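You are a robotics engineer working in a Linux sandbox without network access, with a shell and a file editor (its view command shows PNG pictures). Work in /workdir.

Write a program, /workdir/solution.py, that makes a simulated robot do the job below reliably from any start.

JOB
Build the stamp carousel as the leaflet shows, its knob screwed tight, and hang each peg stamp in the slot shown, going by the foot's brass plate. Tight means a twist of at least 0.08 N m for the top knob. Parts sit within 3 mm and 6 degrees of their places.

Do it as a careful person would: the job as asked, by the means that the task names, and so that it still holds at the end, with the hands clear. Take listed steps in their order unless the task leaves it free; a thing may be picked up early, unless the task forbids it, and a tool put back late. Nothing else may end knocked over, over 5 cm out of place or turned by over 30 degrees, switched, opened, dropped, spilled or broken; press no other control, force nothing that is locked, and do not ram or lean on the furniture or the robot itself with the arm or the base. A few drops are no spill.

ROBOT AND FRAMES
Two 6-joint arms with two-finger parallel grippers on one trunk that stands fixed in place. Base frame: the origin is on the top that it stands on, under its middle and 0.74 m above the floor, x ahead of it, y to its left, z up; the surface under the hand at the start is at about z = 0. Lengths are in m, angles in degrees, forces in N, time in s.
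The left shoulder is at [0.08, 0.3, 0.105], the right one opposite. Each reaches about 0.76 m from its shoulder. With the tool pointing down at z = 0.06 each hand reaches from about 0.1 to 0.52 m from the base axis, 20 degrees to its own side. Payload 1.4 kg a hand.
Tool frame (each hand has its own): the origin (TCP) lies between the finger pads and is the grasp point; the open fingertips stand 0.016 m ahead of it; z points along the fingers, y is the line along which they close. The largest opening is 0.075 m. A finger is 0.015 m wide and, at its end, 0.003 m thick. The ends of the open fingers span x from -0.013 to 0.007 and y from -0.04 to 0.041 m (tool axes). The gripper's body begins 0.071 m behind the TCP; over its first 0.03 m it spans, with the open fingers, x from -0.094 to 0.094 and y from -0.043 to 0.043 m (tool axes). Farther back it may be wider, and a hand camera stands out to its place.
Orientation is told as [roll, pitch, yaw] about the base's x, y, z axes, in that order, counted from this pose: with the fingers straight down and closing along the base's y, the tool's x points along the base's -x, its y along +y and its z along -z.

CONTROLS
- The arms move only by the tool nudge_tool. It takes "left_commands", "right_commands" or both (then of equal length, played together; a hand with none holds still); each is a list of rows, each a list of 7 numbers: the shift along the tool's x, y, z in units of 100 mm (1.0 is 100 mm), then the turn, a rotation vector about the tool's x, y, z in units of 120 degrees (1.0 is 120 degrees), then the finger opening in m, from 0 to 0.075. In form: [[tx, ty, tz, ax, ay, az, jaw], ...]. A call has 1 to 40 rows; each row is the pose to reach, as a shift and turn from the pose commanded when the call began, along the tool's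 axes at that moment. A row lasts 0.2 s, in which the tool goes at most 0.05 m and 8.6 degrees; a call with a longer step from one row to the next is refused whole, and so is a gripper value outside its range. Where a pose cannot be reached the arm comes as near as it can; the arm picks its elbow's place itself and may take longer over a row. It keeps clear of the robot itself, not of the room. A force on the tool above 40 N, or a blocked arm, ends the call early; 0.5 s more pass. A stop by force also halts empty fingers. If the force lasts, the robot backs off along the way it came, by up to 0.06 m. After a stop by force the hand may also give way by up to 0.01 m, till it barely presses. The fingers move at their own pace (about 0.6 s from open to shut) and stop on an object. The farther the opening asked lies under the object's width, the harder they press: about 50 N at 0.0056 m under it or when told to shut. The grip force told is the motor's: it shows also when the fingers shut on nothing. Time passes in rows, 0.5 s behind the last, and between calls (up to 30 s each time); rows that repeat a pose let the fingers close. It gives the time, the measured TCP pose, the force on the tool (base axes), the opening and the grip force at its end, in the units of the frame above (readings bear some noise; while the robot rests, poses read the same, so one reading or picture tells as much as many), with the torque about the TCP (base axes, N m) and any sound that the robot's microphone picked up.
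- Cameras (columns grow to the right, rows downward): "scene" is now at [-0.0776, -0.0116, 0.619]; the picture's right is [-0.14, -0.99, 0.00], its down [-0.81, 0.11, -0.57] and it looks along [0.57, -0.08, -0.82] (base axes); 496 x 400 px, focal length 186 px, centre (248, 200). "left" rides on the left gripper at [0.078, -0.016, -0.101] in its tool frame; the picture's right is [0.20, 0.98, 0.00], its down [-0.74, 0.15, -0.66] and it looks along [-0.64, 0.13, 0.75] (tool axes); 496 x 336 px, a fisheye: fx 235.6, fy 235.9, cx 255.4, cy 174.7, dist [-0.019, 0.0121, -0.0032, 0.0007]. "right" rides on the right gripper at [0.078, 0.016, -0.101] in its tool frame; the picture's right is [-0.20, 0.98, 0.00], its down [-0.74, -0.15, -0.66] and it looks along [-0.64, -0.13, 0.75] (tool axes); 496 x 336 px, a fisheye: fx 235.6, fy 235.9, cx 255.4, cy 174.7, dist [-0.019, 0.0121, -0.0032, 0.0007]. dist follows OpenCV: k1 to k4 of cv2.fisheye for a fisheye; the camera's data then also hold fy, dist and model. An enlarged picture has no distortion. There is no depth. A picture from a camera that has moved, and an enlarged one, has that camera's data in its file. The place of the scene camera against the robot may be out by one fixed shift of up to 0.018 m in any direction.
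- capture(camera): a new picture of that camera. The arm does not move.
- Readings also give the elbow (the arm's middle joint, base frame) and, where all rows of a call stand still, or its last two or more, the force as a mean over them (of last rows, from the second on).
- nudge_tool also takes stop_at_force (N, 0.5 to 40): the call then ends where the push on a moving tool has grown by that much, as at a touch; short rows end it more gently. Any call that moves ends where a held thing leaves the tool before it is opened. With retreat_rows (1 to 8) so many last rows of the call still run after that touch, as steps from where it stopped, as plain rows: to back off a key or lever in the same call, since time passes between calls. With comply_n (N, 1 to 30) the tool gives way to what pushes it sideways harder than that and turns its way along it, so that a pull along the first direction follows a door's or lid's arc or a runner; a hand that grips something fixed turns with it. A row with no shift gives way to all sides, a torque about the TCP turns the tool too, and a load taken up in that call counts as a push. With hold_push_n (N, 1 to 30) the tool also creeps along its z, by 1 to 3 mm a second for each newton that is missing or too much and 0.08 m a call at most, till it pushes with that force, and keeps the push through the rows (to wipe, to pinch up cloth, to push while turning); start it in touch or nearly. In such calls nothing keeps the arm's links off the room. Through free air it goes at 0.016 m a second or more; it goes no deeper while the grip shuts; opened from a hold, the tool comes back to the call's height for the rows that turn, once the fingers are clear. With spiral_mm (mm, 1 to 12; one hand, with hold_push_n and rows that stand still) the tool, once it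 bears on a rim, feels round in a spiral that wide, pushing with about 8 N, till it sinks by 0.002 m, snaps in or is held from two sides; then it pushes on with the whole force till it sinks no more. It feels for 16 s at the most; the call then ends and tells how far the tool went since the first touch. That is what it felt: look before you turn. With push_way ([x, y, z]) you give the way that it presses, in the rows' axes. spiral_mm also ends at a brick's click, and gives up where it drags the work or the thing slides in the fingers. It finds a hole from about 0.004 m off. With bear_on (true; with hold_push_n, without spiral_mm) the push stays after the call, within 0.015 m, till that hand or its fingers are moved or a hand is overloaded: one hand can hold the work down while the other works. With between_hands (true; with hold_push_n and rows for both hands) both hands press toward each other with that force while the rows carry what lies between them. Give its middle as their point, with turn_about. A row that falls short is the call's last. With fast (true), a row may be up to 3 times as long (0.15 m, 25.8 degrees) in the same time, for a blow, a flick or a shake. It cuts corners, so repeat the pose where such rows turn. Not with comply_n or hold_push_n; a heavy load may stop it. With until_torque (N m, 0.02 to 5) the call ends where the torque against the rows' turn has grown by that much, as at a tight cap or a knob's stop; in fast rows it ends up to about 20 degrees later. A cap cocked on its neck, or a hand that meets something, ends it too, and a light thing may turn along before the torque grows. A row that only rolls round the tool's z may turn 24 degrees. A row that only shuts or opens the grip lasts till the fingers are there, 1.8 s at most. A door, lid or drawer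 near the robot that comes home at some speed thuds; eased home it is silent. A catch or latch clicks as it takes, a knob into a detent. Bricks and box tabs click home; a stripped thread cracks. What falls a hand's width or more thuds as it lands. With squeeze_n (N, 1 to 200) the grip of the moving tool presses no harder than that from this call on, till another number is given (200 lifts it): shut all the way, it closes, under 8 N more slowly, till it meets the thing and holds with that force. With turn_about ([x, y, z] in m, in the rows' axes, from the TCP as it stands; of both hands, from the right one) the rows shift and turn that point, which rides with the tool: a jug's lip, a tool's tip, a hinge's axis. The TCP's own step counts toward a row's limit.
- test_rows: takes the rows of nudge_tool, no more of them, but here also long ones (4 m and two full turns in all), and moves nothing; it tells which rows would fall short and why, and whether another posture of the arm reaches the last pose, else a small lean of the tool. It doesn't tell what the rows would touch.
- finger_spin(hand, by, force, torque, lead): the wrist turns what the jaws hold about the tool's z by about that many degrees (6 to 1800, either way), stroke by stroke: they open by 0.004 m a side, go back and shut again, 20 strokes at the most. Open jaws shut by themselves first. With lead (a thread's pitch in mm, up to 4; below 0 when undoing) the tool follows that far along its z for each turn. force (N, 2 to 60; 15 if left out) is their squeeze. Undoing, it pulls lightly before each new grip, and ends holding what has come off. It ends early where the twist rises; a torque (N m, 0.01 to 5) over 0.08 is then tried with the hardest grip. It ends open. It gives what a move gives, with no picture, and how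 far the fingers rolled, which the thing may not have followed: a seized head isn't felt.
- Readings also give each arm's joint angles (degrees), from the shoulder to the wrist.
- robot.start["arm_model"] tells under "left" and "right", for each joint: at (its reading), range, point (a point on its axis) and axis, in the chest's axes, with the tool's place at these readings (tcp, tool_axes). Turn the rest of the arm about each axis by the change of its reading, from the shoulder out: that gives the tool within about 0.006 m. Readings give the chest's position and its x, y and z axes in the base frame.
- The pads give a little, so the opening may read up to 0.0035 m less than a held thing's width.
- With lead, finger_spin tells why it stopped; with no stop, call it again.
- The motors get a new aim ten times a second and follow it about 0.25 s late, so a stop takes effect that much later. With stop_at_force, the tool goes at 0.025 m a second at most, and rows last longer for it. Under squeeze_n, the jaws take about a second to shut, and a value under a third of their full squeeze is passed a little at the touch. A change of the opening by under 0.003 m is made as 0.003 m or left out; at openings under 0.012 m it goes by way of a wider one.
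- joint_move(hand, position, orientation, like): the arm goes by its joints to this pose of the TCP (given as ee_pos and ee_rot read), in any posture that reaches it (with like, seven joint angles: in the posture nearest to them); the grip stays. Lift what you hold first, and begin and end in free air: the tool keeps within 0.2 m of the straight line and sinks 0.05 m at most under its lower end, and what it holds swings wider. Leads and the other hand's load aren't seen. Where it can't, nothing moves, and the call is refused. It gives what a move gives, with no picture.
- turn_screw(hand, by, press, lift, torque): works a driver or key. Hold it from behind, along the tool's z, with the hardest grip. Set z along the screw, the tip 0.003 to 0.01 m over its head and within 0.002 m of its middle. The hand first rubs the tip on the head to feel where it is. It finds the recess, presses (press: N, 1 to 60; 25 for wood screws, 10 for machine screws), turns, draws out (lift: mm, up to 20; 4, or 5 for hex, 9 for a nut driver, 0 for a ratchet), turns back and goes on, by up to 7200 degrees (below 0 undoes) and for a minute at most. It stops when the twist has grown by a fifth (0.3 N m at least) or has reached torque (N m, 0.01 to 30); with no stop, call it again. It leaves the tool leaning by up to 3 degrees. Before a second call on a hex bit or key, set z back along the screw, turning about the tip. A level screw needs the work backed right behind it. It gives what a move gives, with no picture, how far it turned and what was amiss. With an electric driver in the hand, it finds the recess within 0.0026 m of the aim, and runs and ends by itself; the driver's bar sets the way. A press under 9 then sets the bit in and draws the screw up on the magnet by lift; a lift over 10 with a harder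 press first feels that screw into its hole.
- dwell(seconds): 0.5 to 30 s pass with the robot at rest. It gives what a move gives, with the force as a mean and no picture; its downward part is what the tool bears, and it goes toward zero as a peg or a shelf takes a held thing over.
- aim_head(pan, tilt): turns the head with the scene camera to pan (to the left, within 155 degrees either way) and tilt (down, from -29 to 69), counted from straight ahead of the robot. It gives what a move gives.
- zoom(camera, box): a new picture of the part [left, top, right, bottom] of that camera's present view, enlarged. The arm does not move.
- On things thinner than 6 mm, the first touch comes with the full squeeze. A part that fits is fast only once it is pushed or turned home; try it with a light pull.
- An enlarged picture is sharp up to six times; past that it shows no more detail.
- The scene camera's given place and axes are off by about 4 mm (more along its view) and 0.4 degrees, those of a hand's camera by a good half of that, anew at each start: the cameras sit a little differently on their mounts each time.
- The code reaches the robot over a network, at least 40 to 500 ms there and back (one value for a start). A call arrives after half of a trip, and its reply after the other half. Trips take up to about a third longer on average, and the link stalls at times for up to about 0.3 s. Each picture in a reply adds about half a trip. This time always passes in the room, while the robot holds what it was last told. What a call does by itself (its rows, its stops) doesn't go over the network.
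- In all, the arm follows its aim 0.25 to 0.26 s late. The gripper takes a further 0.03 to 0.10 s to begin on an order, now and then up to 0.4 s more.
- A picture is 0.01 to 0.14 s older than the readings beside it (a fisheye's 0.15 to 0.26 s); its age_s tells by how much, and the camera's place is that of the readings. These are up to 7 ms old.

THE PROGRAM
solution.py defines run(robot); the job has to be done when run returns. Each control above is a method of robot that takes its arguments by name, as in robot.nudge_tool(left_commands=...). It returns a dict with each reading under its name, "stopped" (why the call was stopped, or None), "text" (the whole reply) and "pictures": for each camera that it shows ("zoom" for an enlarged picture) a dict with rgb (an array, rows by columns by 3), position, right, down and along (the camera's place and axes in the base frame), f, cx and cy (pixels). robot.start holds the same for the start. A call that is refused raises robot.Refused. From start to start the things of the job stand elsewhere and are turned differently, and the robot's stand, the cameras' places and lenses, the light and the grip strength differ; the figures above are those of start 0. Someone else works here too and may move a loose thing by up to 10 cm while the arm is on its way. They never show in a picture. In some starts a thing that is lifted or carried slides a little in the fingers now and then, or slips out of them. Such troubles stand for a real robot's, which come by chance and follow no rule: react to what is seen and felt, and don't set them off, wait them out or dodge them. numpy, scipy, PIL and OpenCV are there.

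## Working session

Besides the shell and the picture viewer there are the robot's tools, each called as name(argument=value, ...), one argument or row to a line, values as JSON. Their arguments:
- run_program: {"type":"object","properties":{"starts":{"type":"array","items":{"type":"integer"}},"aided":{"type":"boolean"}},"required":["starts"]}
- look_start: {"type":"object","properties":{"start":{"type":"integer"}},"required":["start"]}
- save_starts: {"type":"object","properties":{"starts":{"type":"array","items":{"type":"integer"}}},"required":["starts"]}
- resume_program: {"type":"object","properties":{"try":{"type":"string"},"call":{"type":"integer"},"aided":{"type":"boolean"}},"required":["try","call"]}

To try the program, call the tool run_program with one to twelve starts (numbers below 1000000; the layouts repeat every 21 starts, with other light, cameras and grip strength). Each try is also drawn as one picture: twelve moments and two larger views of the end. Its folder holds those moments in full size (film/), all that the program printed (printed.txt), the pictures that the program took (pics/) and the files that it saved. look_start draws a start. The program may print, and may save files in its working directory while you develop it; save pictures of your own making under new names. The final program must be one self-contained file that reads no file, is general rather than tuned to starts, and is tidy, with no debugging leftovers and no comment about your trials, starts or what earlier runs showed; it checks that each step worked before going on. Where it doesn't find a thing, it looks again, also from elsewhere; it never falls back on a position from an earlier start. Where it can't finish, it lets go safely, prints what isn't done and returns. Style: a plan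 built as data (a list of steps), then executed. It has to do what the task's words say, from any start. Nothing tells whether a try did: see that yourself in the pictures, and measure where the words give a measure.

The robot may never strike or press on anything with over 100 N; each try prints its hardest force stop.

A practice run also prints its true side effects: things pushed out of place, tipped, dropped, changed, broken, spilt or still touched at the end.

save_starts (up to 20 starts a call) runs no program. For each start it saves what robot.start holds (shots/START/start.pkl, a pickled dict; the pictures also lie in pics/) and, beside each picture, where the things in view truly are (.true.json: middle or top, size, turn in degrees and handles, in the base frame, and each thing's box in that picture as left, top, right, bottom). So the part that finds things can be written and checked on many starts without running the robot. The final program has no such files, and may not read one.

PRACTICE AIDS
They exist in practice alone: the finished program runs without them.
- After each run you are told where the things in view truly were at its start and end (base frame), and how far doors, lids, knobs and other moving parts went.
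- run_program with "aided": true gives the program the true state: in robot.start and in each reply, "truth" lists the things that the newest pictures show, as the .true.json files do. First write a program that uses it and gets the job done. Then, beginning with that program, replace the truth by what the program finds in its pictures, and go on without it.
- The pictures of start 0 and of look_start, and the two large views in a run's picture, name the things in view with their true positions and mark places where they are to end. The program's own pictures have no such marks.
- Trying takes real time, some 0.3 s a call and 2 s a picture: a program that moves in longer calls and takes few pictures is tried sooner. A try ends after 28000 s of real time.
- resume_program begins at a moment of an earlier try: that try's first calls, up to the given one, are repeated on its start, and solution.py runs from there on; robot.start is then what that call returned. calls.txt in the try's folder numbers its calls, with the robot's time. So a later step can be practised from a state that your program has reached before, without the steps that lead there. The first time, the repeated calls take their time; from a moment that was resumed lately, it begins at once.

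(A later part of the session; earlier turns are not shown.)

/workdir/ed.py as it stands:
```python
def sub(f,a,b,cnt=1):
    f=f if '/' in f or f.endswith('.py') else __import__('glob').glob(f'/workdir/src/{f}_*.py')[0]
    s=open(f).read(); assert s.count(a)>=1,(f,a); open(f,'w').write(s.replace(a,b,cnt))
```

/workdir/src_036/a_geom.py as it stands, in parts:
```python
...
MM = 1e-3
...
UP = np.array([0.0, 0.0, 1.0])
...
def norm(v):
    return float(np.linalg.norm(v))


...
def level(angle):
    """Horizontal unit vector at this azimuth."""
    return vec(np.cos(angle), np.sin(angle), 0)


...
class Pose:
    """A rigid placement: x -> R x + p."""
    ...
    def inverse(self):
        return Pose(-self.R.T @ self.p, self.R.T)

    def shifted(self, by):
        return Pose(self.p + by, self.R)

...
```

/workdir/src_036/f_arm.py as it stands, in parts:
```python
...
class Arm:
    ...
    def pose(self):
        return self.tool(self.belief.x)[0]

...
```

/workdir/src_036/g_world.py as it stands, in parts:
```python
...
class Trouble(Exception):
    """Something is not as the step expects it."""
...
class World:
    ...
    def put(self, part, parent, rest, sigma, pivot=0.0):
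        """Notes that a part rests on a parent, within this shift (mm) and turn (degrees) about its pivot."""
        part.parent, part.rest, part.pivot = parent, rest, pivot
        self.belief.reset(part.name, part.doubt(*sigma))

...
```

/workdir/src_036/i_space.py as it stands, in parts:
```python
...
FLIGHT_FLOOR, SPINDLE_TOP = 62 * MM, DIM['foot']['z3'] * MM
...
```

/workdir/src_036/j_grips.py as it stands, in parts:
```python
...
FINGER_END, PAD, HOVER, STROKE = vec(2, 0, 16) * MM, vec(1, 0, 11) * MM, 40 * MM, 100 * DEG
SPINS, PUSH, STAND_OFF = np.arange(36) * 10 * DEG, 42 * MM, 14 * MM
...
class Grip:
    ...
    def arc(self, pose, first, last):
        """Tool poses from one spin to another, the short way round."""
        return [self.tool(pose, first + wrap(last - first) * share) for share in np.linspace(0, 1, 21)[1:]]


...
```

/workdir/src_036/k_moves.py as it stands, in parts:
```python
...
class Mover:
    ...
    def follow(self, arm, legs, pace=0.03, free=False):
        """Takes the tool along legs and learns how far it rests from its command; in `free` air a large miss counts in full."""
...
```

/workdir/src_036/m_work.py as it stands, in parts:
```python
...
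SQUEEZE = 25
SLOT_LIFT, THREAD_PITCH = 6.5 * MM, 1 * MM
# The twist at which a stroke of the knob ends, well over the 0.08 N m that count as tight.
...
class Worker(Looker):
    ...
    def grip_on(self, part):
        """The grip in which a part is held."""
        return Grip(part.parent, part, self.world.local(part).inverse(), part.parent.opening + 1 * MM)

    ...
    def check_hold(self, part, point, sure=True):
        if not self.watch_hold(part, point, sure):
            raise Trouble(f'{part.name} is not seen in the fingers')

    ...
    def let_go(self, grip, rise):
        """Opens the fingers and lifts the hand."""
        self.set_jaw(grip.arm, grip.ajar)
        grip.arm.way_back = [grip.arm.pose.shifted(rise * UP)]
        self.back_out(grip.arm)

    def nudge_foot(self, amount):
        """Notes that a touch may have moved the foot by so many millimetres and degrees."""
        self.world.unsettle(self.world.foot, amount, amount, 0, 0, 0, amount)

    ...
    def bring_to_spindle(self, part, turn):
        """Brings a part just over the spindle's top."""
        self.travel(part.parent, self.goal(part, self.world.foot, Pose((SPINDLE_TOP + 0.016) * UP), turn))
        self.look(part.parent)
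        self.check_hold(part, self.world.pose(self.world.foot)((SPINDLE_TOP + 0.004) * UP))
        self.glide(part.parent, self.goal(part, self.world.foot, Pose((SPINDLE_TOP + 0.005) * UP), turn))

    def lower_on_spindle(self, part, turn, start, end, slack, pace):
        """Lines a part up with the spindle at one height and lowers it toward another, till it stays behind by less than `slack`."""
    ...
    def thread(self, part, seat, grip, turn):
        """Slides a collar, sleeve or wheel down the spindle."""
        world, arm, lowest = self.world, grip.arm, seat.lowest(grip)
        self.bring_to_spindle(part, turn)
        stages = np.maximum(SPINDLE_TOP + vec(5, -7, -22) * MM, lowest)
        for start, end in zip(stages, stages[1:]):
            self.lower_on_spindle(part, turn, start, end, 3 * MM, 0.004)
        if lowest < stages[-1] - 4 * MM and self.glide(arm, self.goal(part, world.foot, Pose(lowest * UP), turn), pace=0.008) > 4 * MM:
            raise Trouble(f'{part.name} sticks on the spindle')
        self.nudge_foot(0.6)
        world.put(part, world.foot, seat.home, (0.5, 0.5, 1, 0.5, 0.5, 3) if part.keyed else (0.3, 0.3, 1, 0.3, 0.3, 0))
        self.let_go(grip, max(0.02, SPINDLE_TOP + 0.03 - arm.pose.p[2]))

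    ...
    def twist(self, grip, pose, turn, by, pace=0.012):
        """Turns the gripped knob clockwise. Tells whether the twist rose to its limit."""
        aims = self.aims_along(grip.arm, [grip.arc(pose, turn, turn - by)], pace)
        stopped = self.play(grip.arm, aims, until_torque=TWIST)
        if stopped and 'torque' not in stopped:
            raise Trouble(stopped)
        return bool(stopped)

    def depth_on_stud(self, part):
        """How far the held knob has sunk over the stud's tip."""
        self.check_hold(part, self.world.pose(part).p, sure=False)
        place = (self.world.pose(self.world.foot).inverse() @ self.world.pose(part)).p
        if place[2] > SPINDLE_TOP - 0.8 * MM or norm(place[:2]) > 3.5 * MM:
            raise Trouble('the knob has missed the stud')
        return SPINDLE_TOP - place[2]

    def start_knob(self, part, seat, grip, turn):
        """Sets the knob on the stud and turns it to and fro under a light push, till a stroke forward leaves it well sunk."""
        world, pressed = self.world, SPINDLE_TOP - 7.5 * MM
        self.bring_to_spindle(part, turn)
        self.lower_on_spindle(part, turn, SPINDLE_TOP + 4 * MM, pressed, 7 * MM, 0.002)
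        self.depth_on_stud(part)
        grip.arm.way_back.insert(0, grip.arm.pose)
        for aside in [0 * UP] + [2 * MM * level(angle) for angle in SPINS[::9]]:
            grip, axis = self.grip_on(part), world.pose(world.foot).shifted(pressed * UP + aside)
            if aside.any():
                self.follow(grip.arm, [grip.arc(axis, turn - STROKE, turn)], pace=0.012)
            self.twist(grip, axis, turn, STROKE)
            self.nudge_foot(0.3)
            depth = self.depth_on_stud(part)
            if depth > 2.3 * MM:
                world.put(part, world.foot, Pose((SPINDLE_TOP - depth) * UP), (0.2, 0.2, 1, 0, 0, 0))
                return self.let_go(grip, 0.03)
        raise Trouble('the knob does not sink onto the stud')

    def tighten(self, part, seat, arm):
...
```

View /workdir/o.png

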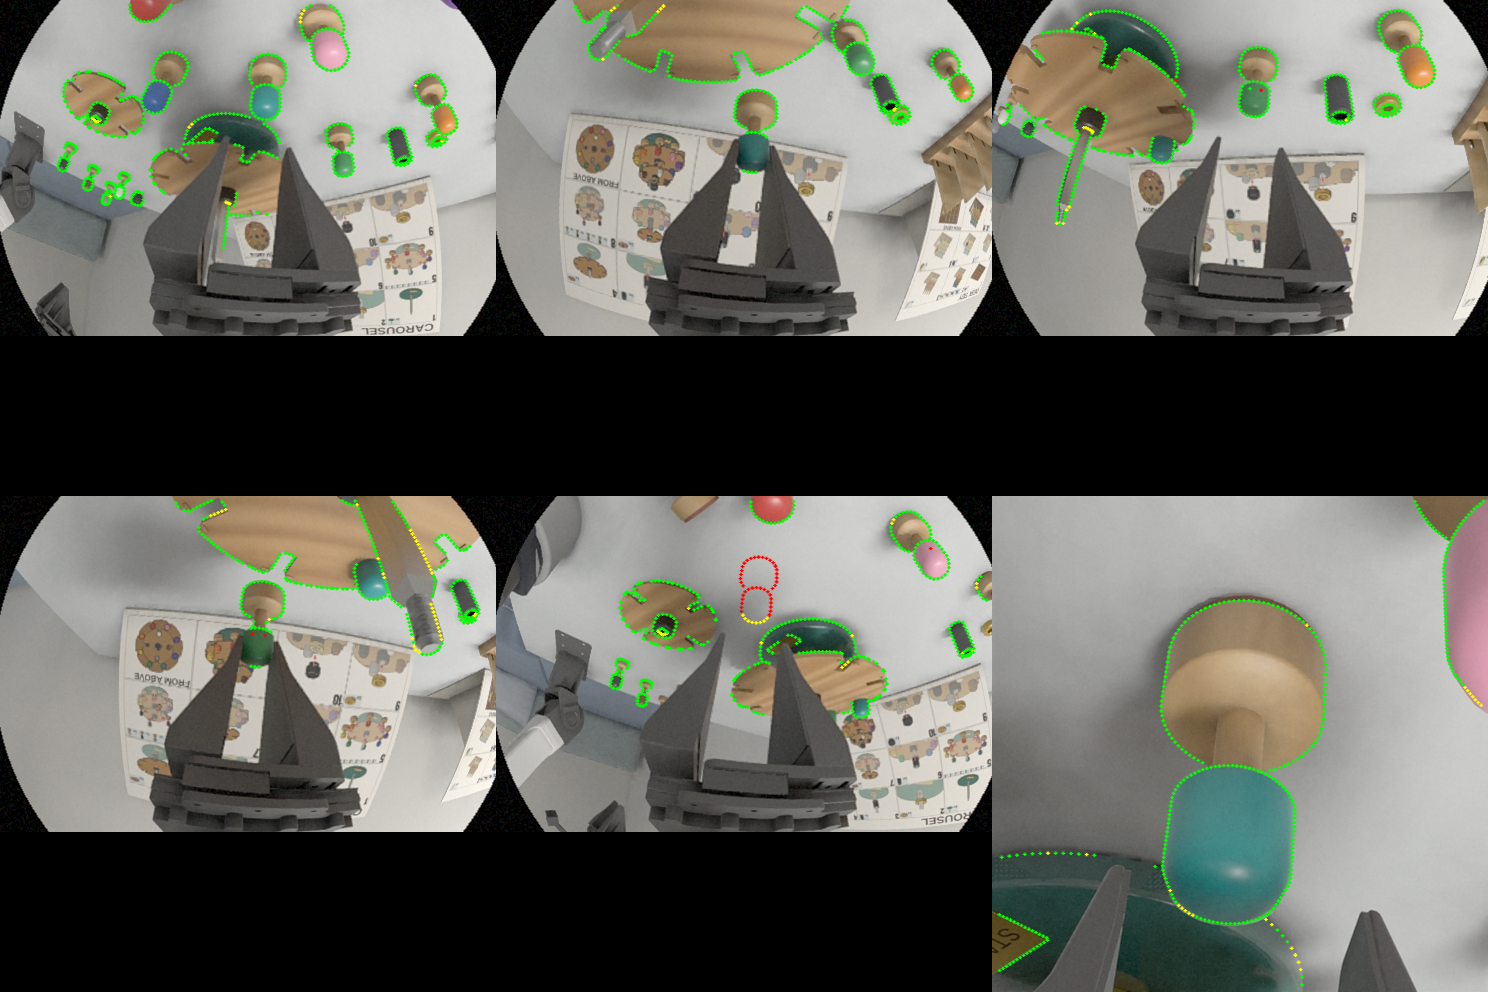

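```bash
cd /workdir && cat > p37.py <<'E'
from ed import sub
sub('m','''    def depth_on_stud(self, part):
        """How far the held knob has sunk over the stud's tip."""
        self.check_hold(part, self.world.pose(part).p, sure=False)
        place = (self.world.pose(self.world.foot).inverse() @ self.world.pose(part)).p
        if place[2] > SPINDLE_TOP - 0.8 * MM or norm(place[:2]) > 3.5 * MM:
            raise Trouble('the knob has missed the stud')
        return SPINDLE_TOP - place[2]

    def start_knob(self, part, seat, grip, turn):
        """Sets the knob on the stud and turns it to and fro under a light push, till a stroke forward leaves it well sunk."""
        world, pressed = self.world, SPINDLE_TOP - 7.5 * MM
        self.bring_to_spindle(part, turn)
        self.lower_on_spindle(part, turn, SPINDLE_TOP + 4 * MM, pressed, 7 * MM, 0.002)
        self.depth_on_stud(part)
        grip.arm.way_back.insert(0, grip.arm.pose)
        for aside in [0 * UP] + [2 * MM * level(angle) for angle in SPINS[::9]]:
            grip, axis = self.grip_on(part), world.pose(world.foot).shifted(pressed * UP + aside)
            if aside.any():
                self.follow(grip.arm, [grip.arc(axis, turn - STROKE, turn)], pace=0.012)
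            self.twist(grip, axis, turn, STROKE)
            self.nudge_foot(0.3)
            depth = self.depth_on_stud(part)
            if depth > 2.3 * MM:
                world.put(part, world.foot, Pose((SPINDLE_TOP - depth) * UP), (0.2, 0.2, 1, 0, 0, 0))
                return self.let_go(grip, 0.03)
        raise Trouble('the knob does not sink onto the stud')
''','''    def sunk(self, part, depth=2.3 * MM):
        """Whether the held knob has sunk this far over the stud's tip."""
        return part.held and self.world.pose(part).p[2] < SPINDLE_TOP - depth

    def sink_knob(self, part, turn):
        """Turns the knob to and fro under a light push, till a stroke forward leaves it well sunk."""
        world = self.world
        for aside in [0 * UP] + [2 * MM * level(angle) for angle in SPINS[::9]]:
            grip, axis = self.grip_on(part), world.pose(world.foot).shifted(KNOB_PRESSED * UP + aside)
            if aside.any():
                self.follow(grip.arm, [grip.arc(axis, turn - STROKE, turn)], pace=0.012)
            self.twist(grip, axis, turn, STROKE)
            self.nudge_foot(0.3)
            self.check_hold(part, world.pose(part).p, sure=False)
            if self.sunk(part):
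                return
        raise Trouble('the knob does not sink onto the stud')

    def start_knob(self, part, seat, grip, turn):
        """Starts the knob on its thread. One that may have caught is let go in any case: it would lift the carousel."""
        world = self.world
        self.bring_to_spindle(part, turn)
        self.lower_on_spindle(part, turn, SPINDLE_TOP + 4 * MM, KNOB_PRESSED, 7 * MM, 0.002)
        self.check_hold(part, world.pose(part).p, sure=False)
        if not self.sunk(part, 0.8 * MM) or norm((world.pose(part).p - world.pose(world.foot).p)[:2]) > 6 * MM:
            raise Trouble('the knob has missed the stud')
        grip.arm.way_back.insert(0, grip.arm.pose)
        try:
            self.sink_knob(part, turn)
        finally:
            if self.sunk(part):
                world.put(part, world.foot, Pose(world.pose(part).p[2] * UP), (0.2, 0.2, 1, 0, 0, 0))
                self.let_go(grip, 0.03)
''')
sub('m','SLOT_LIFT, THREAD_PITCH = 6.5 * MM, 1 * MM','SLOT_LIFT, THREAD_PITCH, KNOB_PRESSED = 6.5 * MM, 1 * MM, SPINDLE_TOP - 7.5 * MM')
sub('m','Pose(lowest * UP), turn), pace=0.008) > 4 * MM:','Pose(lowest * UP), turn), pace=0.008) > 6 * MM:')
E
python3 p37.py && cat src/a_geom.py src/c_view.py src/d_match.py
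```

```text
from contextlib import contextmanager
from itertools import product

import cv2
import numpy as np
from scipy.spatial import ConvexHull
from scipy.spatial.distance import cdist
from scipy.spatial.transform import Rotation

MM = 1e-3
DEG = np.pi / 180
UP = np.array([0.0, 0.0, 1.0])


# ---------------------------------------------------------------- geometry

def vec(*values):
    return np.array(values, float)


def norm(v):
    return float(np.linalg.norm(v))


def unit(v):
    return v / max(norm(v), 1e-12)


def skew(v):
    return np.array([[0, -v[2], v[1]], [v[2], 0, -v[0]], [-v[1], v[0], 0]])


def rot(v):
    """Rotation matrix of a rotation vector."""
    return cv2.Rodrigues(np.asarray(v, float))[0]


def rotvec(R):
    return Rotation.from_matrix(R).as_rotvec()


def rot_x(a):
    c, s = np.cos(a), np.sin(a)
    return np.array([[1, 0, 0], [0, c, -s], [0, s, c]])


def rot_y(a):
    c, s = np.cos(a), np.sin(a)
    return np.array([[c, 0, s], [0, 1, 0], [-s, 0, c]])


def rot_z(a):
    c, s = np.cos(a), np.sin(a)
    return np.array([[c, -s, 0], [s, c, 0], [0, 0, 1]])


def level(angle):
    """Horizontal unit vector at this azimuth."""
    return vec(np.cos(angle), np.sin(angle), 0)


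def azimuth(v):
    return float(np.arctan2(v[1], v[0]))


def wrap(angle, period=2 * np.pi):
    return (angle + period / 2) % period - period / 2


def angle_between(a, b):
    return float(np.arctan2(norm(np.cross(a, b)), a @ b))


def turn_onto(a, b):
    """The least rotation that takes direction a to direction b."""
    return rot(unit(np.cross(a, b)) * angle_between(a, b))


def orthonormal(R):
    u, _, vt = np.linalg.svd(R)
    return u @ vt


class Pose:
    """A rigid placement: x -> R x + p."""

    def __init__(self, p=(0, 0, 0), R=None):
        self.p = np.array(p, float)
        self.R = np.eye(3) if R is None else R

    def __matmul__(self, other):
        return Pose(self.R @ other.p + self.p, self.R @ other.R)

    def __call__(self, points):
        return np.asarray(points) @ self.R.T + self.p

    def inverse(self):
        return Pose(-self.R.T @ self.p, self.R.T)

    def shifted(self, by):
        return Pose(self.p + by, self.R)

    def nudged(self, twist):
        """Shifted by twist[:3] and turned about its own origin by twist[3:], in the parent's axes."""
        return Pose(self.p + twist[:3], rot(twist[3:]) @ self.R)

    def twist_to(self, other):
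        return np.r_[other.p - self.p, rotvec(other.R @ self.R.T)]

    @property
    def axis(self):
        return self.R[:, 2]


def table_grid(area, pitch):
    """Rows of points on the table within ((x from, to), (y from, to))."""
    return np.stack(np.meshgrid(*(np.arange(low, high, pitch) for low, high in area), [0.0]), -1)[:, :, 0]


def upright(pose):
    return pose.axis[2] > 0.5


# ---------------------------------------------------------------- pictures and outlines

class View:
    """One picture with its lens. `stated` is the camera's pose as the robot reports it."""

    def __init__(self, picture):
        self.rgb = np.asarray(picture['rgb'])
        self.height, self.width = self.rgb.shape[:2]
        axes = np.array([picture['right'], picture['down'], picture['along']], float).T
        self.stated = Pose(picture['position'], orthonormal(axes))
        self.f = vec(picture['f'], picture.get('fy', picture['f']))
        self.dist = picture['dist'] if picture.get('model') == 'fisheye' else None
        self.centre = vec(picture['cx'], picture['cy']) - 0.5
        x, y = (np.maximum(self.centre, vec(self.width, self.height) - self.centre) + 40) / self.f if self.dist is None else (2.6, 2.6)
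        self.planes = np.array([unit(vec(*plane)) for plane in ((1, 0, x), (-1, 0, x), (0, 1, y), (0, -1, y))])

    def project(self, X):
        """Pixels of points given in the camera's frame."""
        X = np.asarray(X)
        if self.dist is None:
            return X[..., :2] / np.maximum(X[..., 2:], 1e-3) * self.f + self.centre
        r = np.maximum(np.hypot(X[..., 0], X[..., 1]), 1e-9)
        t = np.minimum(np.arctan2(r, X[..., 2]), 1.6)
        k, t2 = self.dist, t * t
        bent = t * (1 + t2 * (k[0] + t2 * (k[1] + t2 * (k[2] + t2 * k[3]))))
        return X[..., :2] * (bent / r)[..., None] * self.f + self.centre

    def polygon(self, X):
        """A polygon in the camera's frame as a contour for drawing, in eighths of a pixel."""
        if self.dist is not None:
            rays = X / np.linalg.norm(X, axis=1, keepdims=True)
            X = (rays[:, None] + np.arange(0, 1, 0.125)[:, None] * (np.roll(rays, -1, 0) - rays)[:, None]).reshape(-1, 3)
        return np.round(self.project(X) * 8).astype(np.int32)

    def shows(self, uv, border=2):
        inside = ((uv[..., 0] > border) & (uv[..., 0] < self.width - 1 - border)
                  & (uv[..., 1] > border) & (uv[..., 1] < self.height - 1 - border))
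        if self.dist is not None:
            inside &= np.linalg.norm(uv - self.centre, axis=-1) < 250
        return inside


def sample(image, uv):
    """The image's values at these pixels (any leading shape)."""
    flat = uv.reshape(-1, 2).astype(np.float32)
    count = len(flat)
    flat = np.vstack([flat, np.zeros((-count % 256 or 256, 2), np.float32)]).reshape(-1, 256, 2)
    values = cv2.remap(image, flat, None, cv2.INTER_LINEAR, borderMode=cv2.BORDER_REPLICATE)
    return values.reshape(-1, *image.shape[2:])[:count].reshape(uv.shape[:-1] + image.shape[2:])


def clipped(X, planes):
    """The part of a closed polygon that lies within these planes through the origin."""
    for plane in planes:
        depth = X @ plane
        if len(X) and depth.min() < 0:
            after = np.roll(depth, -1)
            cuts = (depth < 0) != (after < 0)
            crossing = X + (depth / np.where(cuts, depth - after, 1))[:, None] * (np.roll(X, -1, 0) - X)
            X = np.stack([X, crossing], 1)[np.c_[depth >= 0, cuts]]
    return X


class Outline:
    """A piece as the camera sees it: samples along its silhouette, the area that it covers, and its depth along rays."""

    def __init__(self, piece, in_camera, view):
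        self.piece, self.pose, self.valid = piece, in_camera, False
        self.distance = norm(in_camera(piece.centre))
        if (view.planes @ in_camera(piece.centre)).min() < -piece.radius:
            return
        start, end = self.silhouette(in_camera.inverse().p)
        areas = [piece.points - share * piece.thickness * UP for share in (0, 0.5, 1)] if piece.thickness else [start]
        self.faces = [view.polygon(X) for X in (clipped(in_camera(area), view.planes) for area in areas) if len(X) > 2]
        if not self.faces:
            return
        self.low, self.high = np.vstack(self.faces).min(0) / 8, np.vstack(self.faces).max(0) / 8
        self.spread_samples(in_camera(start), in_camera(end), view)
        if piece.kind == 'plate':
            self.free &= ~self.covers(self.uv + 2.5 * self.normal, view)
        self.valid = True

    def silhouette(self, eye):
        """Starts and ends of the edges that bound the piece, clockwise as seen from the eye."""
        piece = self.piece
        if piece.facing < 0 and eye[2] > piece.centre[2] + 20 * piece.half_height:
            return piece.points[:0], piece.points[:0]
        if piece.kind == 'hull':
            nearest = piece.centre + np.clip(eye[2] - piece.centre[2], -piece.half_height, piece.half_height) * UP
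            ahead = (piece.points - eye) @ turn_onto(UP, nearest - eye)
            flat = (ahead[:, :2] / ahead[:, 2:].clip(1e-4)).astype(np.float32)
            start = piece.points[cv2.convexHull(flat, returnPoints=False)[:, 0]]
            return start, np.roll(start, -1, 0)
        start, end = piece.points.copy(), np.roll(piece.points, -1, 0)
        if piece.kind == 'rim':
            return (start[:-1], end[:-1]) if np.cross(start - eye, end - eye).sum(0) @ (piece.centre - eye) > 0 else (end[:-1], start[:-1])
        above = eye[2] > piece.points[0, 2] - piece.thickness / 2
        if piece.kind == 'mark' and piece.facing > 0 and not above:
            return start[:0], end[:0]
        lower = (np.sum(np.cross(end - start, UP) * (eye - start), 1) > 0) == above
        start[lower, 2] -= piece.thickness
        end[lower, 2] -= piece.thickness
        return (end, start) if above else (start, end)

    def spread_samples(self, start, end, view):
        """Evenly spaced samples on the stretches of these edges that are in view, with their outward normals."""
        d0, d1 = start @ view.planes.T, end @ view.planes.T
        cut = d0 / np.where(d0 == d1, 1e-12, d0 - d1)
        first, last = np.where(d0 < 0, np.where(d1 < 0, 1, cut), 0).max(1), np.where(d1 < 0, np.where(d0 < 0, 0, cut), 1).min(1)
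        way = end - start
        a, b = start + first[:, None] * way, start + last[:, None] * way
        length = np.linalg.norm(view.project(b) - view.project(a), axis=1) * (last > first)
        total = np.r_[0, np.cumsum(length)]
        count = int(np.clip(total[-1] / 4, 12, 260 if self.piece.kind == 'plate' else 110))
        at = (np.arange(count) + 0.5) * total[-1] / count
        edge = np.clip(np.searchsorted(total, at) - 1, 0, len(length) - 1)
        share = (at - total[edge]) / np.maximum(length[edge], 1e-9)
        near, far = share * np.linalg.norm(a[edge], axis=1), (1 - share) * np.linalg.norm(b[edge], axis=1)
        self.X = a[edge] + (near / (near + far))[:, None] * (b - a)[edge]
        self.uv = view.project(self.X)
        tangent = view.project(self.X + 1e-3 * way[edge]) - self.uv
        self.normal = np.c_[tangent[:, 1], -tangent[:, 0]] / np.linalg.norm(tangent, axis=1, keepdims=True).clip(1e-12)
        self.spacing = total[-1] / count
        self.glossy = (self.X - self.pose.p) @ self.pose.axis > self.piece.crown
        self.free = view.shows(self.uv, 4) & (total[-1] > 0)

    def covers(self, uv, view, grow=0):
        """Which of these pixels lie within the outline."""
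        hit = np.all((uv >= self.low - grow) & (uv <= self.high + grow), axis=1)
        if hit.any():
            mask = self.mask(view, grow)
            ij = np.clip(np.round(uv[hit]).astype(int), 0, [view.width - 1, view.height - 1])
            hit[hit] = mask[ij[:, 1], ij[:, 0]] > 0
        return hit

    def mask(self, view, grow=0):
        mask = np.zeros((view.height, view.width), np.uint8)
        for face in self.faces:
            cv2.fillPoly(mask, [face], 1, shift=3)
        if grow:
            cv2.polylines(mask, self.faces, True, int(grow > 0), int(2 * abs(grow) + 1), shift=3)
        return mask

    def encloses(self, X):
        """Which of these points lie within a round piece."""
        offset = self.pose.inverse()(X) - self.piece.centre
        return (np.abs(offset[:, 2]) < self.piece.half_height) & (np.hypot(offset[:, 0], offset[:, 1]) < self.piece.points[:, 0].max())

    def depth(self, rays):
        """How far along these unit rays the piece lies."""
        centre, axis = self.pose(self.piece.centre), self.pose.axis
        slope = rays @ axis
        if self.piece.radius > 0.04 and self.piece.half_height < 0.01:
            return np.clip((centre @ axis) / np.where(np.abs(slope) < 1e-3, 1e-3, slope),
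                           self.distance - self.piece.radius, self.distance + self.piece.radius)
        along = (slope * (rays @ centre) - centre @ axis) / np.maximum(1 - slope ** 2, 1e-3)
        return rays @ centre + slope * np.clip(along, -self.piece.half_height, self.piece.half_height)


def outlines(view, camera, bodies):
    """Outlines of bodies {name: (shape, pose)}, each with `free` telling which samples are in sight and against another colour."""
    found = []
    to_camera = camera.inverse()
    for name, (shape, pose) in bodies.items():
        for piece in shape:
            outline = Outline(piece, to_camera @ pose, view)
            if outline.valid:
                outline.name = name
                found.append(outline)
    uv = np.vstack([o.uv + 1.5 * o.normal for o in found] or [np.zeros((0, 2))])
    X = np.vstack([o.X for o in found] or [np.zeros((0, 3))])
    distance = np.linalg.norm(X, axis=1)
    owner = np.concatenate([np.full(len(o.uv), k) for k, o in enumerate(found)] or [[]])
    body = np.array([o.name for o in found])[owner.astype(int)] if found else owner
    is_mark = np.array([o.piece.kind == 'mark' for o in found], bool)[owner.astype(int)]
    material = np.array([o.piece.material for o in found])[owner.astype(int)] if found else owner
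    hidden, nearest_alike, nearest_wheel = np.zeros(len(uv), bool), np.full(len(uv), np.inf), np.full(len(uv), 10.0)
    for k, other in enumerate(found):
        if other.piece.kind in ('mark', 'rim'):
            continue
        robot = other.piece.material == 'robot'
        hit = other.covers(uv, view, grow=int(1 + 0.002 * view.f[0] / other.distance) if robot else 1) & (owner != k)
        if hit.any():
            depth, slack = other.depth(X[hit] / distance[hit, None]), 0.012 * (is_mark[hit] & (body[hit] == other.name))
            hidden[hit] |= (depth < distance[hit] - slack) | robot | (material[hit] == 'steel') & other.encloses(X[hit])
            nearest_alike[hit] = np.minimum(nearest_alike[hit], np.where(material[hit] == other.piece.material, depth, np.inf))
            if other.piece.kind == 'plate':
                nearest_wheel[hit] = np.minimum(nearest_wheel[hit], depth)
    hidden |= nearest_alike <= nearest_wheel
    for k, outline in enumerate(found):
        if outline.piece.kind != 'rim':
            outline.free &= ~hidden[owner == k]
    return found


# ---------------------------------------------------------------- colours and edges

# Colours as shares of the table's colour in the same camera.
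COLOUR = dict(foot=(0.33, 0.54, 0.49), brass=(0.82, 0.64, 0.27), wood=(0.80, 0.58, 0.38), steel=(0.7, 0.7, 0.7),
              hole=(0.1, 0.1, 0.1), black=(0.22, 0.22, 0.23), finger=(0.27, 0.27, 0.27), hub=(0.22, 0.21, 0.21),
              red=(0.87, 0.26, 0.24), orange=(0.99, 0.50, 0.21), yellow=(1.0, 0.80, 0.22), green=(0.27, 0.62, 0.32),
              teal=(0.21, 0.61, 0.60), blue=(0.25, 0.38, 0.75), purple=(0.49, 0.31, 0.68), pink=(0.98, 0.58, 0.69),
              white=(1.13, 1.10, 1.05), lit=(1.13, 1.10, 1.05), grey=(0.6, 0.6, 0.61), brown=(0.44, 0.29, 0.20), rubber=(0.56, 0.28, 0.24))
BRIGHTNESS = dict(hole=(0.0, 1.0), black=(0.0, 0.36), hub=(0.0, 0.4), finger=(0.0, 0.42), steel=(0.25, 1.6), white=(0.33, 2.0), lit=(0.85, 2.0), grey=(0.36, 0.75),
                  wood=(0.27, 1.1), brown=(0.15, 0.42), rubber=(0.12, 0.6))
GLOSSY = LARGE + ('brown', 'foot', 'brass')


def likeness(rgb, material):
    """0 to 1: how well these colours (shares of the table's) suit the material, in light or shade."""
    light = rgb.mean(-1)
    r, g, b = COLOUR[material]
    mean = (r + g + b) / 3
    low, high = BRIGHTNESS.get(material, (0.5 * mean, 1.7 * mean))
    cost = (np.maximum(low - light, 0) ** 2 + np.maximum(light - high, 0) ** 2) / 0.07 ** 2
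    if material == 'hole':
        return np.exp(-0.5 * cost)
    scale = 1 / (light + 0.15)
    u, v = (rgb[..., 0] - rgb[..., 1]) * scale, (rgb[..., 2] - rgb[..., 1]) * scale
    tint = vec(r - g, b - g) / mean
    strength = norm(tint)
    if strength < 0.1:
        return np.exp(-0.5 * (cost + (u * u + v * v) / (0.16 if material == 'hub' else 0.07) ** 2))
    along = (u * tint[0] + v * tint[1]) / strength
    across = (u * tint[1] - v * tint[0]) / strength
    due = strength * light * scale
    off = np.maximum(np.maximum((0.35 if material == 'foot' else 0.8) * due - along, along - 1.3 * due), 0)
    return np.exp(-0.5 * (cost + (off ** 2 + across ** 2) / (0.04 + 0.04 * strength) ** 2))


def contrast(a, b):
    """Difference of two colours, in which tint counts more than shading."""
    d = a - b
    grey = d.mean(-1)
    return np.sqrt(grey ** 2 + 2.5 * np.sum((d - grey[..., None]) ** 2, -1))


def edge_merit(inside, outside, material, core=None, least=0.03):
    """0 to 1: how well a pair of colours suits an edge of this material. Gloss hides the colour at a rim, but not at its `core`."""
    step = contrast(inside, outside) / (0.25 + 0.5 * (inside.mean(-1) + outside.mean(-1)))
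    suits = likeness(inside, material) if core is None else np.maximum(likeness(inside, material), 0.7 * likeness(core, material))
    merit = step ** 2 / (step ** 2 + 0.08 ** 2) * (least + (1 - least) * suits)
    if material == 'hole':
        return merit * (inside.mean(-1) < outside.mean(-1))
    if material == 'white':
        return merit * np.where(inside.mean(-1) > outside.mean(-1), 1.0, 0.4)
    return merit if material in ('steel', 'grey') else merit * (1 - 0.75 * likeness(outside, material))


def edge_candidates(image, uv, normal, material, reach, depth, keep=3):
    """Offsets along each normal at which an edge of the material may lie, and their merits."""
    steps = np.arange(-reach - 3, reach + 4)
    line = uv[:, None] + steps[:, None] * normal[:, None]
    side = 1.2 * normal[:, None, ::-1] * [1, -1]
    profile = (sample(image, line) + sample(image, line + side) + sample(image, line - side)) / 3
    slope = contrast(profile[:, 2:], profile[:, :-2])[:, 1:-1]
    left, middle, right = slope[:, :-2], slope[:, 1:-1], slope[:, 2:]
    core = sample(image, line[:, 3:-3] - (depth[:, None] * normal)[:, None]) if material in GLOSSY else None
    merit = edge_merit((profile[:, :-6] + profile[:, 1:-5]) / 2, (profile[:, 6:] + profile[:, 5:-1]) / 2, material, core,
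                       0.25 if reach <= 6 else 0.03)
    strongest = cv2.dilate(slope.astype(np.float32), np.ones((1, 9), np.uint8))[:, 1:-1]
    merit *= ((middle >= left) & (middle > right)) * (middle / np.maximum(strongest, 1e-6))
    offset = steps[3:-3] + 0.5 * (right - left) / np.maximum(2 * middle - left - right, 1e-6)
    best = np.argsort(-merit, 1)[:, :keep]
    merit = np.take_along_axis(merit, best, 1)
    return np.where(merit > 0, np.take_along_axis(offset, best, 1), 0.0), merit
```

```bash
cd /workdir && cat src/e_belief.py src/h_find.py
```

```text
# ---------------------------------------------------------------- estimation

def covariance(sigma):
    """A list of standard deviations as a covariance matrix; a matrix stays as it is."""
    sigma = np.asarray(sigma, float)
    return sigma if sigma.ndim == 2 else np.diag(sigma ** 2)


class Belief:
    """Named blocks of unknowns with one joint Gaussian."""

    def __init__(self):
        self.x, self.P, self.at = np.zeros(0), np.zeros((0, 0)), {}

    def reset(self, name, sigma, value=0.0):
        """Starts a block anew, independent of all else."""
        if name not in self.at:
            self.at[name] = slice(len(self.x), len(self.x) + len(sigma))
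            self.x, self.P = np.pad(self.x, (0, len(sigma))), np.pad(self.P, (0, len(sigma)))
        at = self.at[name]
        self.x[at], self.P[at], self.P[:, at] = value, 0.0, 0.0
        self.P[at, at] = covariance(sigma)

    def loosened(self, sigmas):
        """The covariance with more doubt in these blocks, given as {name: sigma}."""
        P = self.P.copy()
        for name, sigma in sigmas.items():
            P[self.at[name], self.at[name]] += covariance(sigma)
        return P

    def loosen(self, name, sigma):
        self.P = self.loosened({name: sigma})

    def fade(self, name, share, sigma):
        """Keeps only this share of what is known of a block whose lasting spread is `sigma`."""
        at = self.at[name]
        self.x[at] *= share
        self.P[at] *= share
        self.P[:, at] *= share
        self.loosen(name, np.asarray(sigma) * np.sqrt(1 - share ** 2))


def conditioned(x, P, H, g):
    """Mean and covariance after evidence with information H and pull g, both taken at x."""
    used = np.flatnonzero(np.abs(H).sum(0) > 0)
    if not len(used):
        return x, P
    H = H[np.ix_(used, used)]
    gain = np.linalg.solve((np.eye(len(used)) + H @ P[np.ix_(used, used)]).T, P[:, used].T).T
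    P = P - gain @ H @ P[used]
    return x + gain @ g[used], (P + P.T) / 2


class Tally:
    """How many samples of a body's outline a picture confirms, contradicts and leaves in doubt.

    `share` is that of the samples with an edge, `likeness` that of those whose edge also has the right colour.
    """

    def __init__(self, found=0.0, against=0.0, vague=0.0, coloured=0.0):
        self.found, self.against, self.count = found, against, found + against + vague
        self.share, self.likeness = found / max(self.count, 1e-9), coloured / max(self.count, 1e-9)


class Trace:
    """The outline samples of one body in one picture, and how they move with the unknowns."""

    def __init__(self, view, name, pieces, camera, camera_slopes, pose, pose_slopes):
        self.name, self.pieces = name, pieces
        self.uv, self.normal, X, self.glossy = (np.concatenate([getattr(o, key)[o.free] for o in pieces]) for key in ('uv', 'normal', 'X', 'glossy'))
        self.material = np.concatenate([[o.piece.material] * o.free.sum() for o in pieces])
        self.weight = np.concatenate([np.full(o.free.sum(), min(1.0, o.spacing / 6)) for o in pieces])
        scale = view.f[0] / np.linalg.norm(X, axis=1)
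        roughness = np.concatenate([np.full(o.free.sum(), o.piece.roughness) for o in pieces])
        self.blur, self.depth = np.maximum(1.0, roughness * scale), np.maximum(2.5, 2.2 * MM * scale)
        swell = np.maximum(0.25, SWELL_DOUBT * scale)
        self.swellings = np.array([swell * (self.material == material) for material in set(self.material)] + [8 * swell * self.glossy]).T
        lens = np.stack([(view.project(X + 1e-6 * e) - self.uv) / 1e-6 for e in np.eye(3)], -1) @ camera.R.T
        arm = camera(X) - pose.p
        self.flow = np.concatenate([lens, np.cross(arm[:, None], lens)], -1)
        self.J = np.einsum('ni,nij->nj', self.normal, self.flow)
        carried = camera_slopes.copy()
        carried[:3] -= skew(pose.p - camera.p) @ camera_slopes[3:]
        self.A = pose_slopes - carried

    def spread(self, P):
        """Root mean square doubt of the samples' places, in pixels."""
        flow = self.flow.reshape(-1, 6)
        return float(np.sqrt(max(np.mean(np.sum(flow @ (self.A @ P @ self.A.T) * flow, 1)), 0)))

    def search(self, image, reach):
        self.offset, self.merit, self.alien = np.zeros((len(self.uv), 3)), np.zeros((len(self.uv), 3)), np.zeros(len(self.uv), bool)
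        inside = sample(image, self.uv - self.depth[:, None] * self.normal)
        for material in set(self.material):
            mine = self.material == material
            self.offset[mine], self.merit[mine] = edge_candidates(image, self.uv[mine], self.normal[mine], material, reach, self.depth[mine])
            self.alien[mine] = likeness(inside[mine], material) < (0 if material == 'steel' else 0.03)
        self.alien &= ~self.glossy

    def tally(self):
        found = self.support > 0.15
        vague = np.where((self.material == 'steel') | self.glossy, 0.15, 0.5)
        coloured = found & (self.merit.max(1) > 0.3)
        return Tally(*(self.weight @ kind for kind in (found, ~found & self.alien, vague * (~found & ~self.alien), coloured)))

    def evidence(self, step, blur):
        """Information and pull on the unknowns from the edges near the outline moved by `step`."""
        miss, blur = self.offset - (self.J @ (self.A @ step))[:, None], np.maximum(self.blur, blur)
        fit = self.merit * np.exp(-0.5 * (miss / blur[:, None]) ** 2)
        self.support = fit.max(1)
        share = fit / (fit.sum(1, keepdims=True) + 0.08)
        weight = share.sum(1)
        target = (share * self.offset).sum(1) / np.maximum(weight, 1e-9)
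        weight = weight * self.weight / (0.55 * blur) ** 2
        J = np.c_[self.J, self.swellings]
        H, g = J.T @ (weight[:, None] * J), J.T @ (weight * target)
        kept = np.linalg.inv(np.eye(len(H)) + H * np.r_[MODEL_DOUBT ** 2, np.ones(len(H) - 6)])
        H, g = (kept @ H)[:6, :6], (kept @ g)[:6]
        return self.A.T @ ((H + H.T) / 2) @ self.A, self.A.T @ g


# What a single picture cannot settle about one body: its shift and turn, and a swelling of its outline.
MODEL_DOUBT, SWELL_DOUBT = np.repeat([0.12 * MM, 0.2 * DEG], 3), 0.1 * MM


def coarse_search(image, traces, P):
    """Tries the widest ways in which the outlines may be off. Gives the best step and the doubt that is left."""
    picks = [np.unique(np.linspace(0, len(t.uv) - 1, int(np.clip(t.weight.sum(), 6, 900 / max(len(traces), 6)))).astype(int)) for t in traces]
    flow = np.concatenate([t.flow[k] @ t.A for t, k in zip(traces, picks)])
    uv, normal, material = (np.concatenate([getattr(t, key)[k] for t, k in zip(traces, picks)]) for key in ('uv', 'normal', 'material'))
    used = np.flatnonzero(np.abs(flow).sum((0, 1)) > 0)
    flow, step = flow[:, :, used], np.zeros(len(P))
    for _ in range(5):
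        values, vectors = np.linalg.eigh(P[np.ix_(used, used)])
        root = vectors * np.sqrt(np.maximum(values, 0))
        _, size, ways = np.linalg.svd(flow.reshape(-1, len(used)) @ root / np.sqrt(len(uv)), full_matrices=False)
        if size[0] < 2.5:
            break
        pitch = max(2.0, (np.prod(np.maximum(6 * size[:3], 3)) / 2500) ** (1 / 3), 6 * size[0] / 36)
        axes = [np.arange(-int(3 * s / pitch), int(3 * s / pitch) + 1) * pitch / max(s, 1e-9) for s in size[:3]]
        grid = np.stack(np.meshgrid(*axes), -1).reshape(-1, len(axes))
        grid = grid[np.sum(grid ** 2, 1) < 3.2 ** 2]
        modes = root @ ways[:len(axes)].T
        places = uv + flow @ step[used] + np.einsum('nik,hk->hni', flow @ modes, grid)
        score = -0.25 * np.sum(grid ** 2, 1)
        for kind in set(material):
            mine = material == kind
            across = max(2.0, 0.7 * pitch) * normal[mine]
            merit = edge_merit(sample(image, places[:, mine] - across), sample(image, places[:, mine] + across), kind)
            score += merit.sum(1) * (0.4 if kind in ('steel', 'grey', 'hole') else 1.0)
        reading = np.zeros((len(axes), len(P)))
        reading[:, used] = np.linalg.pinv(root).T.dot(ways[:len(axes)].T).T
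        step = step + P @ reading.T @ grid[score.argmax()]
        P = conditioned(step, P, reading.T @ (((size[:3] / (0.6 * pitch)) ** 2)[:, None] * reading), np.zeros(len(P)))[1]
    return step, P


def fit_picture(x0, P0, view, image, camera_of, bodies_of, measured, aligned=False):
    """Fits the outlines of the `measured` bodies to a picture; `aligned` ones need no wide search.

    camera_of(x) gives the camera's pose and slopes; bodies_of(x) gives {name: (shape, pose, slopes)}.
    Returns the new mean and covariance, and a tally for each body in sight.
    """
    def traces_at(x):
        camera, camera_slopes = camera_of(x)
        bodies = bodies_of(x)
        seen = outlines(view, camera, {name: body[:2] for name, body in bodies.items()})
        traces = []
        for name in measured:
            pieces = [o for o in seen if o.name == name and o.free.any()]
            if sum(o.free.sum() for o in pieces) >= 8:
                traces.append(Trace(view, name, pieces, camera, camera_slopes, *bodies[name][1:]))
        return traces

    x, P, doubt = x0, P0, P0
    traces = traces_at(x)
    if not aligned and any(t.spread(P) > 2.5 for t in traces):
        step, doubt = coarse_search(image, traces, P)
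        x = x + step
        traces = traces_at(x)
    for widest, blurs in ((14, (1.0, 0.7, 0.5, 0.35, 0.25)), (5, (0.5, 0.35, 0.25)), (3, (0.3, 0.0, 0.0)))[aligned:]:
        if not traces:
            return x0, P0, {}
        reach = [int(min(3 * t.spread(doubt) + 2, widest - 1) + min(np.median(t.blur) ** 1.5, 2 * np.median(t.blur))) for t in traces]
        for trace, r in zip(traces, reach):
            trace.search(image, r)
        found = x
        for share in blurs:
            parts = [t.evidence(found - x, 0.6 * r * share) for t, r in zip(traces, reach)]
            H, g = sum(p[0] for p in parts), sum(p[1] for p in parts)
            found, P = conditioned(x0, P0, H, g + H @ (x - x0))
        x, last = found, traces
        if widest > 3:
            traces = traces_at(x)
    return x, P, {t.name: t.tally() for t in last}


# ---------------------------------------------------------------- finding parts

WORK_AREA, CLUTTER_HEIGHT = ((0.07, 0.55), (-0.41, 0.41)), 0.105


def probes(part):
    """Points within the part's main pieces, by material, the most telling material first."""
    groups = {}
    for piece in part.shape:
        if piece.kind != 'mark' and piece.material not in ('steel', 'rubber') and piece.radius > 0.012:
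            reach = np.abs(piece.points[:, :2]).max()
            rings = ((0.35, 0), (0.6, 0), (0.92, 0)) if reach > 0.03 else ((0.8, -0.7), (0.8, 0.7))
            groups[piece.material] = np.vstack([circle(out * reach, piece.centre[2] + up * piece.half_height, 10) for out, up in rings])
    if part.kind.endswith('stamp'):
        size = DIM[part.kind]
        groups['wood'] = np.vstack([groups['wood'], np.linspace(size['z2'] + 3, size['z3'] - 3, 10)[:, None] * MM * UP])
    return sorted(groups.items(), key=lambda item: (item[0] in ('white', 'grey'), item[0] == ('hub' if part.keyed else 'wood')))


def on_its_side(part):
    """The pose in which a part lies on the table over the origin, pointing along x."""
    points = np.vstack([piece.points for piece in part.shape]) - part.middle * UP
    R = max((rot_y(angle) for angle in np.arange(88, 100) * DEG), key=lambda R: (points @ R[2]).min())
    return Pose(-(points @ R[2]).min() * UP, R) @ Pose(-part.middle * UP)


def on_its_head(part):
    return Pose(2 * part.middle * UP, rot_x(np.pi))


def toppled(part):
    """The poses in which a part can come to rest over the origin after a fall."""
    sides = [Pose(R=rot_z(angle)) @ on_its_side(part) for angle in np.arange(0, 360, 20) * DEG]
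    return sides + [on_its_head(part)] * (part.name == 'knob')


class Finder:
    """Looks in one picture for parts whose place is not known."""

    def __init__(self, world, sighting, area):
        self.world, self.sighting, self.maps = world, sighting, {}
        self.area = table_grid(area, 3 * MM).reshape(-1, 3)
        self.search_on(None)

    def search_on(self, support):
        """Turns the search to the table (None) or to a part's disc, and notes which pixels are explained by what is known."""
        world, view = self.world, self.sighting.view
        self.camera, self.grid = world.camera(self.sighting.camera, view, world.belief.x)[0], self.area
        if support:
            (middle, radius, half), place = cylinders_of(support)[0], world.pose(support).p
            self.grid = self.area[np.linalg.norm((self.area - place)[:, :2], axis=1) < radius] + (place[2] + middle + half) * UP
        bodies = {name: body[:2] for name, body in world.bodies(self.sighting.camera, world.belief.x).items()}
        self.taken = np.zeros((view.height, view.width), np.uint8)
        for outline in sorted(outlines(view, self.camera, bodies), key=lambda o: self.camera(o.pose(o.piece.centre))[2]):
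            if outline.piece.kind != 'mark':
                self.taken[outline.mask(view, 1) > 0] = not support or outline.piece is not support.shape[0]

    def suits(self, material, points):
        """How well the colours at each set of points suit the material, leaving out those that are hidden."""
        if material not in self.maps:
            faces = dict(wood=('wood', 'rubber'), white=('white' if self.world.parts['grey'].known else 'lit',)).get(material, (material,))
            self.maps[material] = np.max([likeness(self.sighting.image, face) for face in faces], 0).astype(np.float32)
        X = self.camera.inverse()(points)
        uv = self.sighting.view.project(X)
        clear = (sample(self.taken, uv) == 0) & self.sighting.view.shows(uv) & (X[..., 2] > 0)
        return (sample(self.maps[material], uv) * clear).sum(-1) / np.maximum(clear.sum(-1), 0.5 * clear.shape[-1])

    def candidates(self, part, rests, count):
        """The poses at which the picture's colours suit the part best."""
        groups, found = probes(part), []
        for rest in rests:
            places, score = self.grid, 1.0
            for material, points in groups:
                score = score * self.suits(material, places[:, None] + rest(points))
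                places, score = places[score > 0.08], score[score > 0.08]
            material, points = groups[0]
            middle = rest(points).mean(0)
            around = circle(np.linalg.norm(rest(points) - middle, axis=1).max() + 0.02, 0, 12)
            score = score * (1 - self.suits(material, places[:, None] + middle + around))
            found += [(score[i], rest.shifted(places[i])) for i in np.argsort(-score)[:300]]
        best = []
        for score, pose in sorted(found, key=lambda item: -item[0]):
            middle = groups[0][1].mean(0)
            if len(best) < count and all(norm(pose(middle) - other(middle)) > 0.02 or pose.axis @ other.axis < 0.8 for other in best):
                best.append(pose)
        return best

    def turned_right(self, part, pose):
        """The foot with its plate, or a wheel with its slots, where the picture has them."""
        angles = np.arange(0, 360, 2) * DEG
        if part.name == 'foot':
            material, sign, points = 'brass', 1, np.array([[x, y, DIM['foot']['h']] for x in (33, 43) for y in (-15, -8, 0, 8, 15)]) * MM
        else:
            slots, first, radius = SLOTS[part.name]
            material, sign = 'wood', -1
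            points = np.array([(radius + more) * level(first + k * 2 * np.pi / slots) + 2 * MM * UP for k in range(slots) for more in (0, 0.005, 0.01)])
        shifts = [vec(x, y, 0) * MM for x in (-4, -2, 0, 2, 4) for y in (-4, -2, 0, 2, 4)]
        turned_points = np.array([points @ rot_z(a).T for a in angles])
        score = sign * self.suits(material, pose.p + np.array(shifts)[:, None, None] + turned_points)
        return Pose(pose.p, rot_z(angles[cv2.blur(score.max(0)[None].astype(np.float32), (3, 1)).argmax()]))

    def tried(self, part, pose, expected=False):
        """How well the part suits the picture near this pose, and its best pose. Where it is `expected`, any edges will do."""
        world = self.world
        world.lay(part, pose, 3, 4 if part.keyed else 10)
        tally, pose = world.fit_alone(self.sighting, part)
        world.forget(part)
        colour = min(self.suits(material, pose(points)) for material, points in probes(part))
        plenty = max(12, 7 * MM * self.sighting.view.f[0] / norm(pose.p - self.camera.p))
        return (tally.share if expected else tally.likeness) * min(1, tally.count / plenty) * min(1, colour / 0.35), pose

    def best(self, part, rests):
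        poses = self.candidates(part, rests, 2 if part.keyed else 5 if len(rests) == 1 else 10)
        results = [self.tried(part, self.turned_right(part, pose) if part.keyed else pose) for pose in poses]
        return max(results, key=lambda result: result[0], default=(0, None))

    def clutter(self):
        """The faces (normal, offset) of a block round each large wooden thing that is no part of the job."""
        places = table_grid(((0.07, 0.62), (-0.52, 0.52)), 2 * MM)
        wood = (self.suits('wood', places[:, :, None]) > 0.3).astype(np.uint8)
        wood = cv2.morphologyEx(cv2.morphologyEx(wood, cv2.MORPH_OPEN, np.ones((3, 3))), cv2.MORPH_CLOSE, np.ones((5, 5)))
        count, labels = cv2.connectedComponents(wood)
        patches = [places[labels == k] for k in range(1, count)]
        return [ConvexHull(np.vstack([patch, patch + CLUTTER_HEIGHT * UP])).equations for patch in patches if len(patch) * (2 * MM) ** 2 > 0.01]

    def guesses(self, part):
        """Scores and poses for a part. One that got lost may lie toppled, and on a disc, or have landed at the seat it was bound for."""
        world, fallen = self.world, part.last_place is not None and not part.keyed
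        for support in [None] + [disc for disc in world.parts.values() if fallen and disc.keyed and disc.known and not disc.held]:
            self.search_on(support)
            for rests, bias in (([Pose()], 0.02), (toppled(part), 0))[:1 + fallen]:
                score, pose = self.best(part, rests)
                if not (support and pose and Space(world).gaps(pose, skin_points(part)).min() < -3 * MM):
                    yield score + bias - 0.05 * bool(support), pose
        seat = world.bound_for.get(part)
        if seat and seat.parent.known:
            self.taken[:] = 0
            for pose in (world.pose(seat.parent) @ place for place in seat.landings(part)):
                yield self.tried(part, self.turned_right(part, pose) if part.keyed else pose, expected=True)

    def find(self, parts, least):
        """Places those parts in the world whose score is high enough. Returns the doubtful places of those that got lost."""
        leads = {}
        for part in sorted(parts, key=lambda part: part.name not in LARGE):
            score, pose = max(self.guesses(part), key=lambda guess: guess[0])
            if score > least:
                self.world.lay(part, pose, 100, 20)
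                self.world.measure(self.sighting, [part.name], aligned=True)
            elif score > 0.45 and part.last_place is not None:
                leads[part] = pose(part.middle * UP)
        return leads
```

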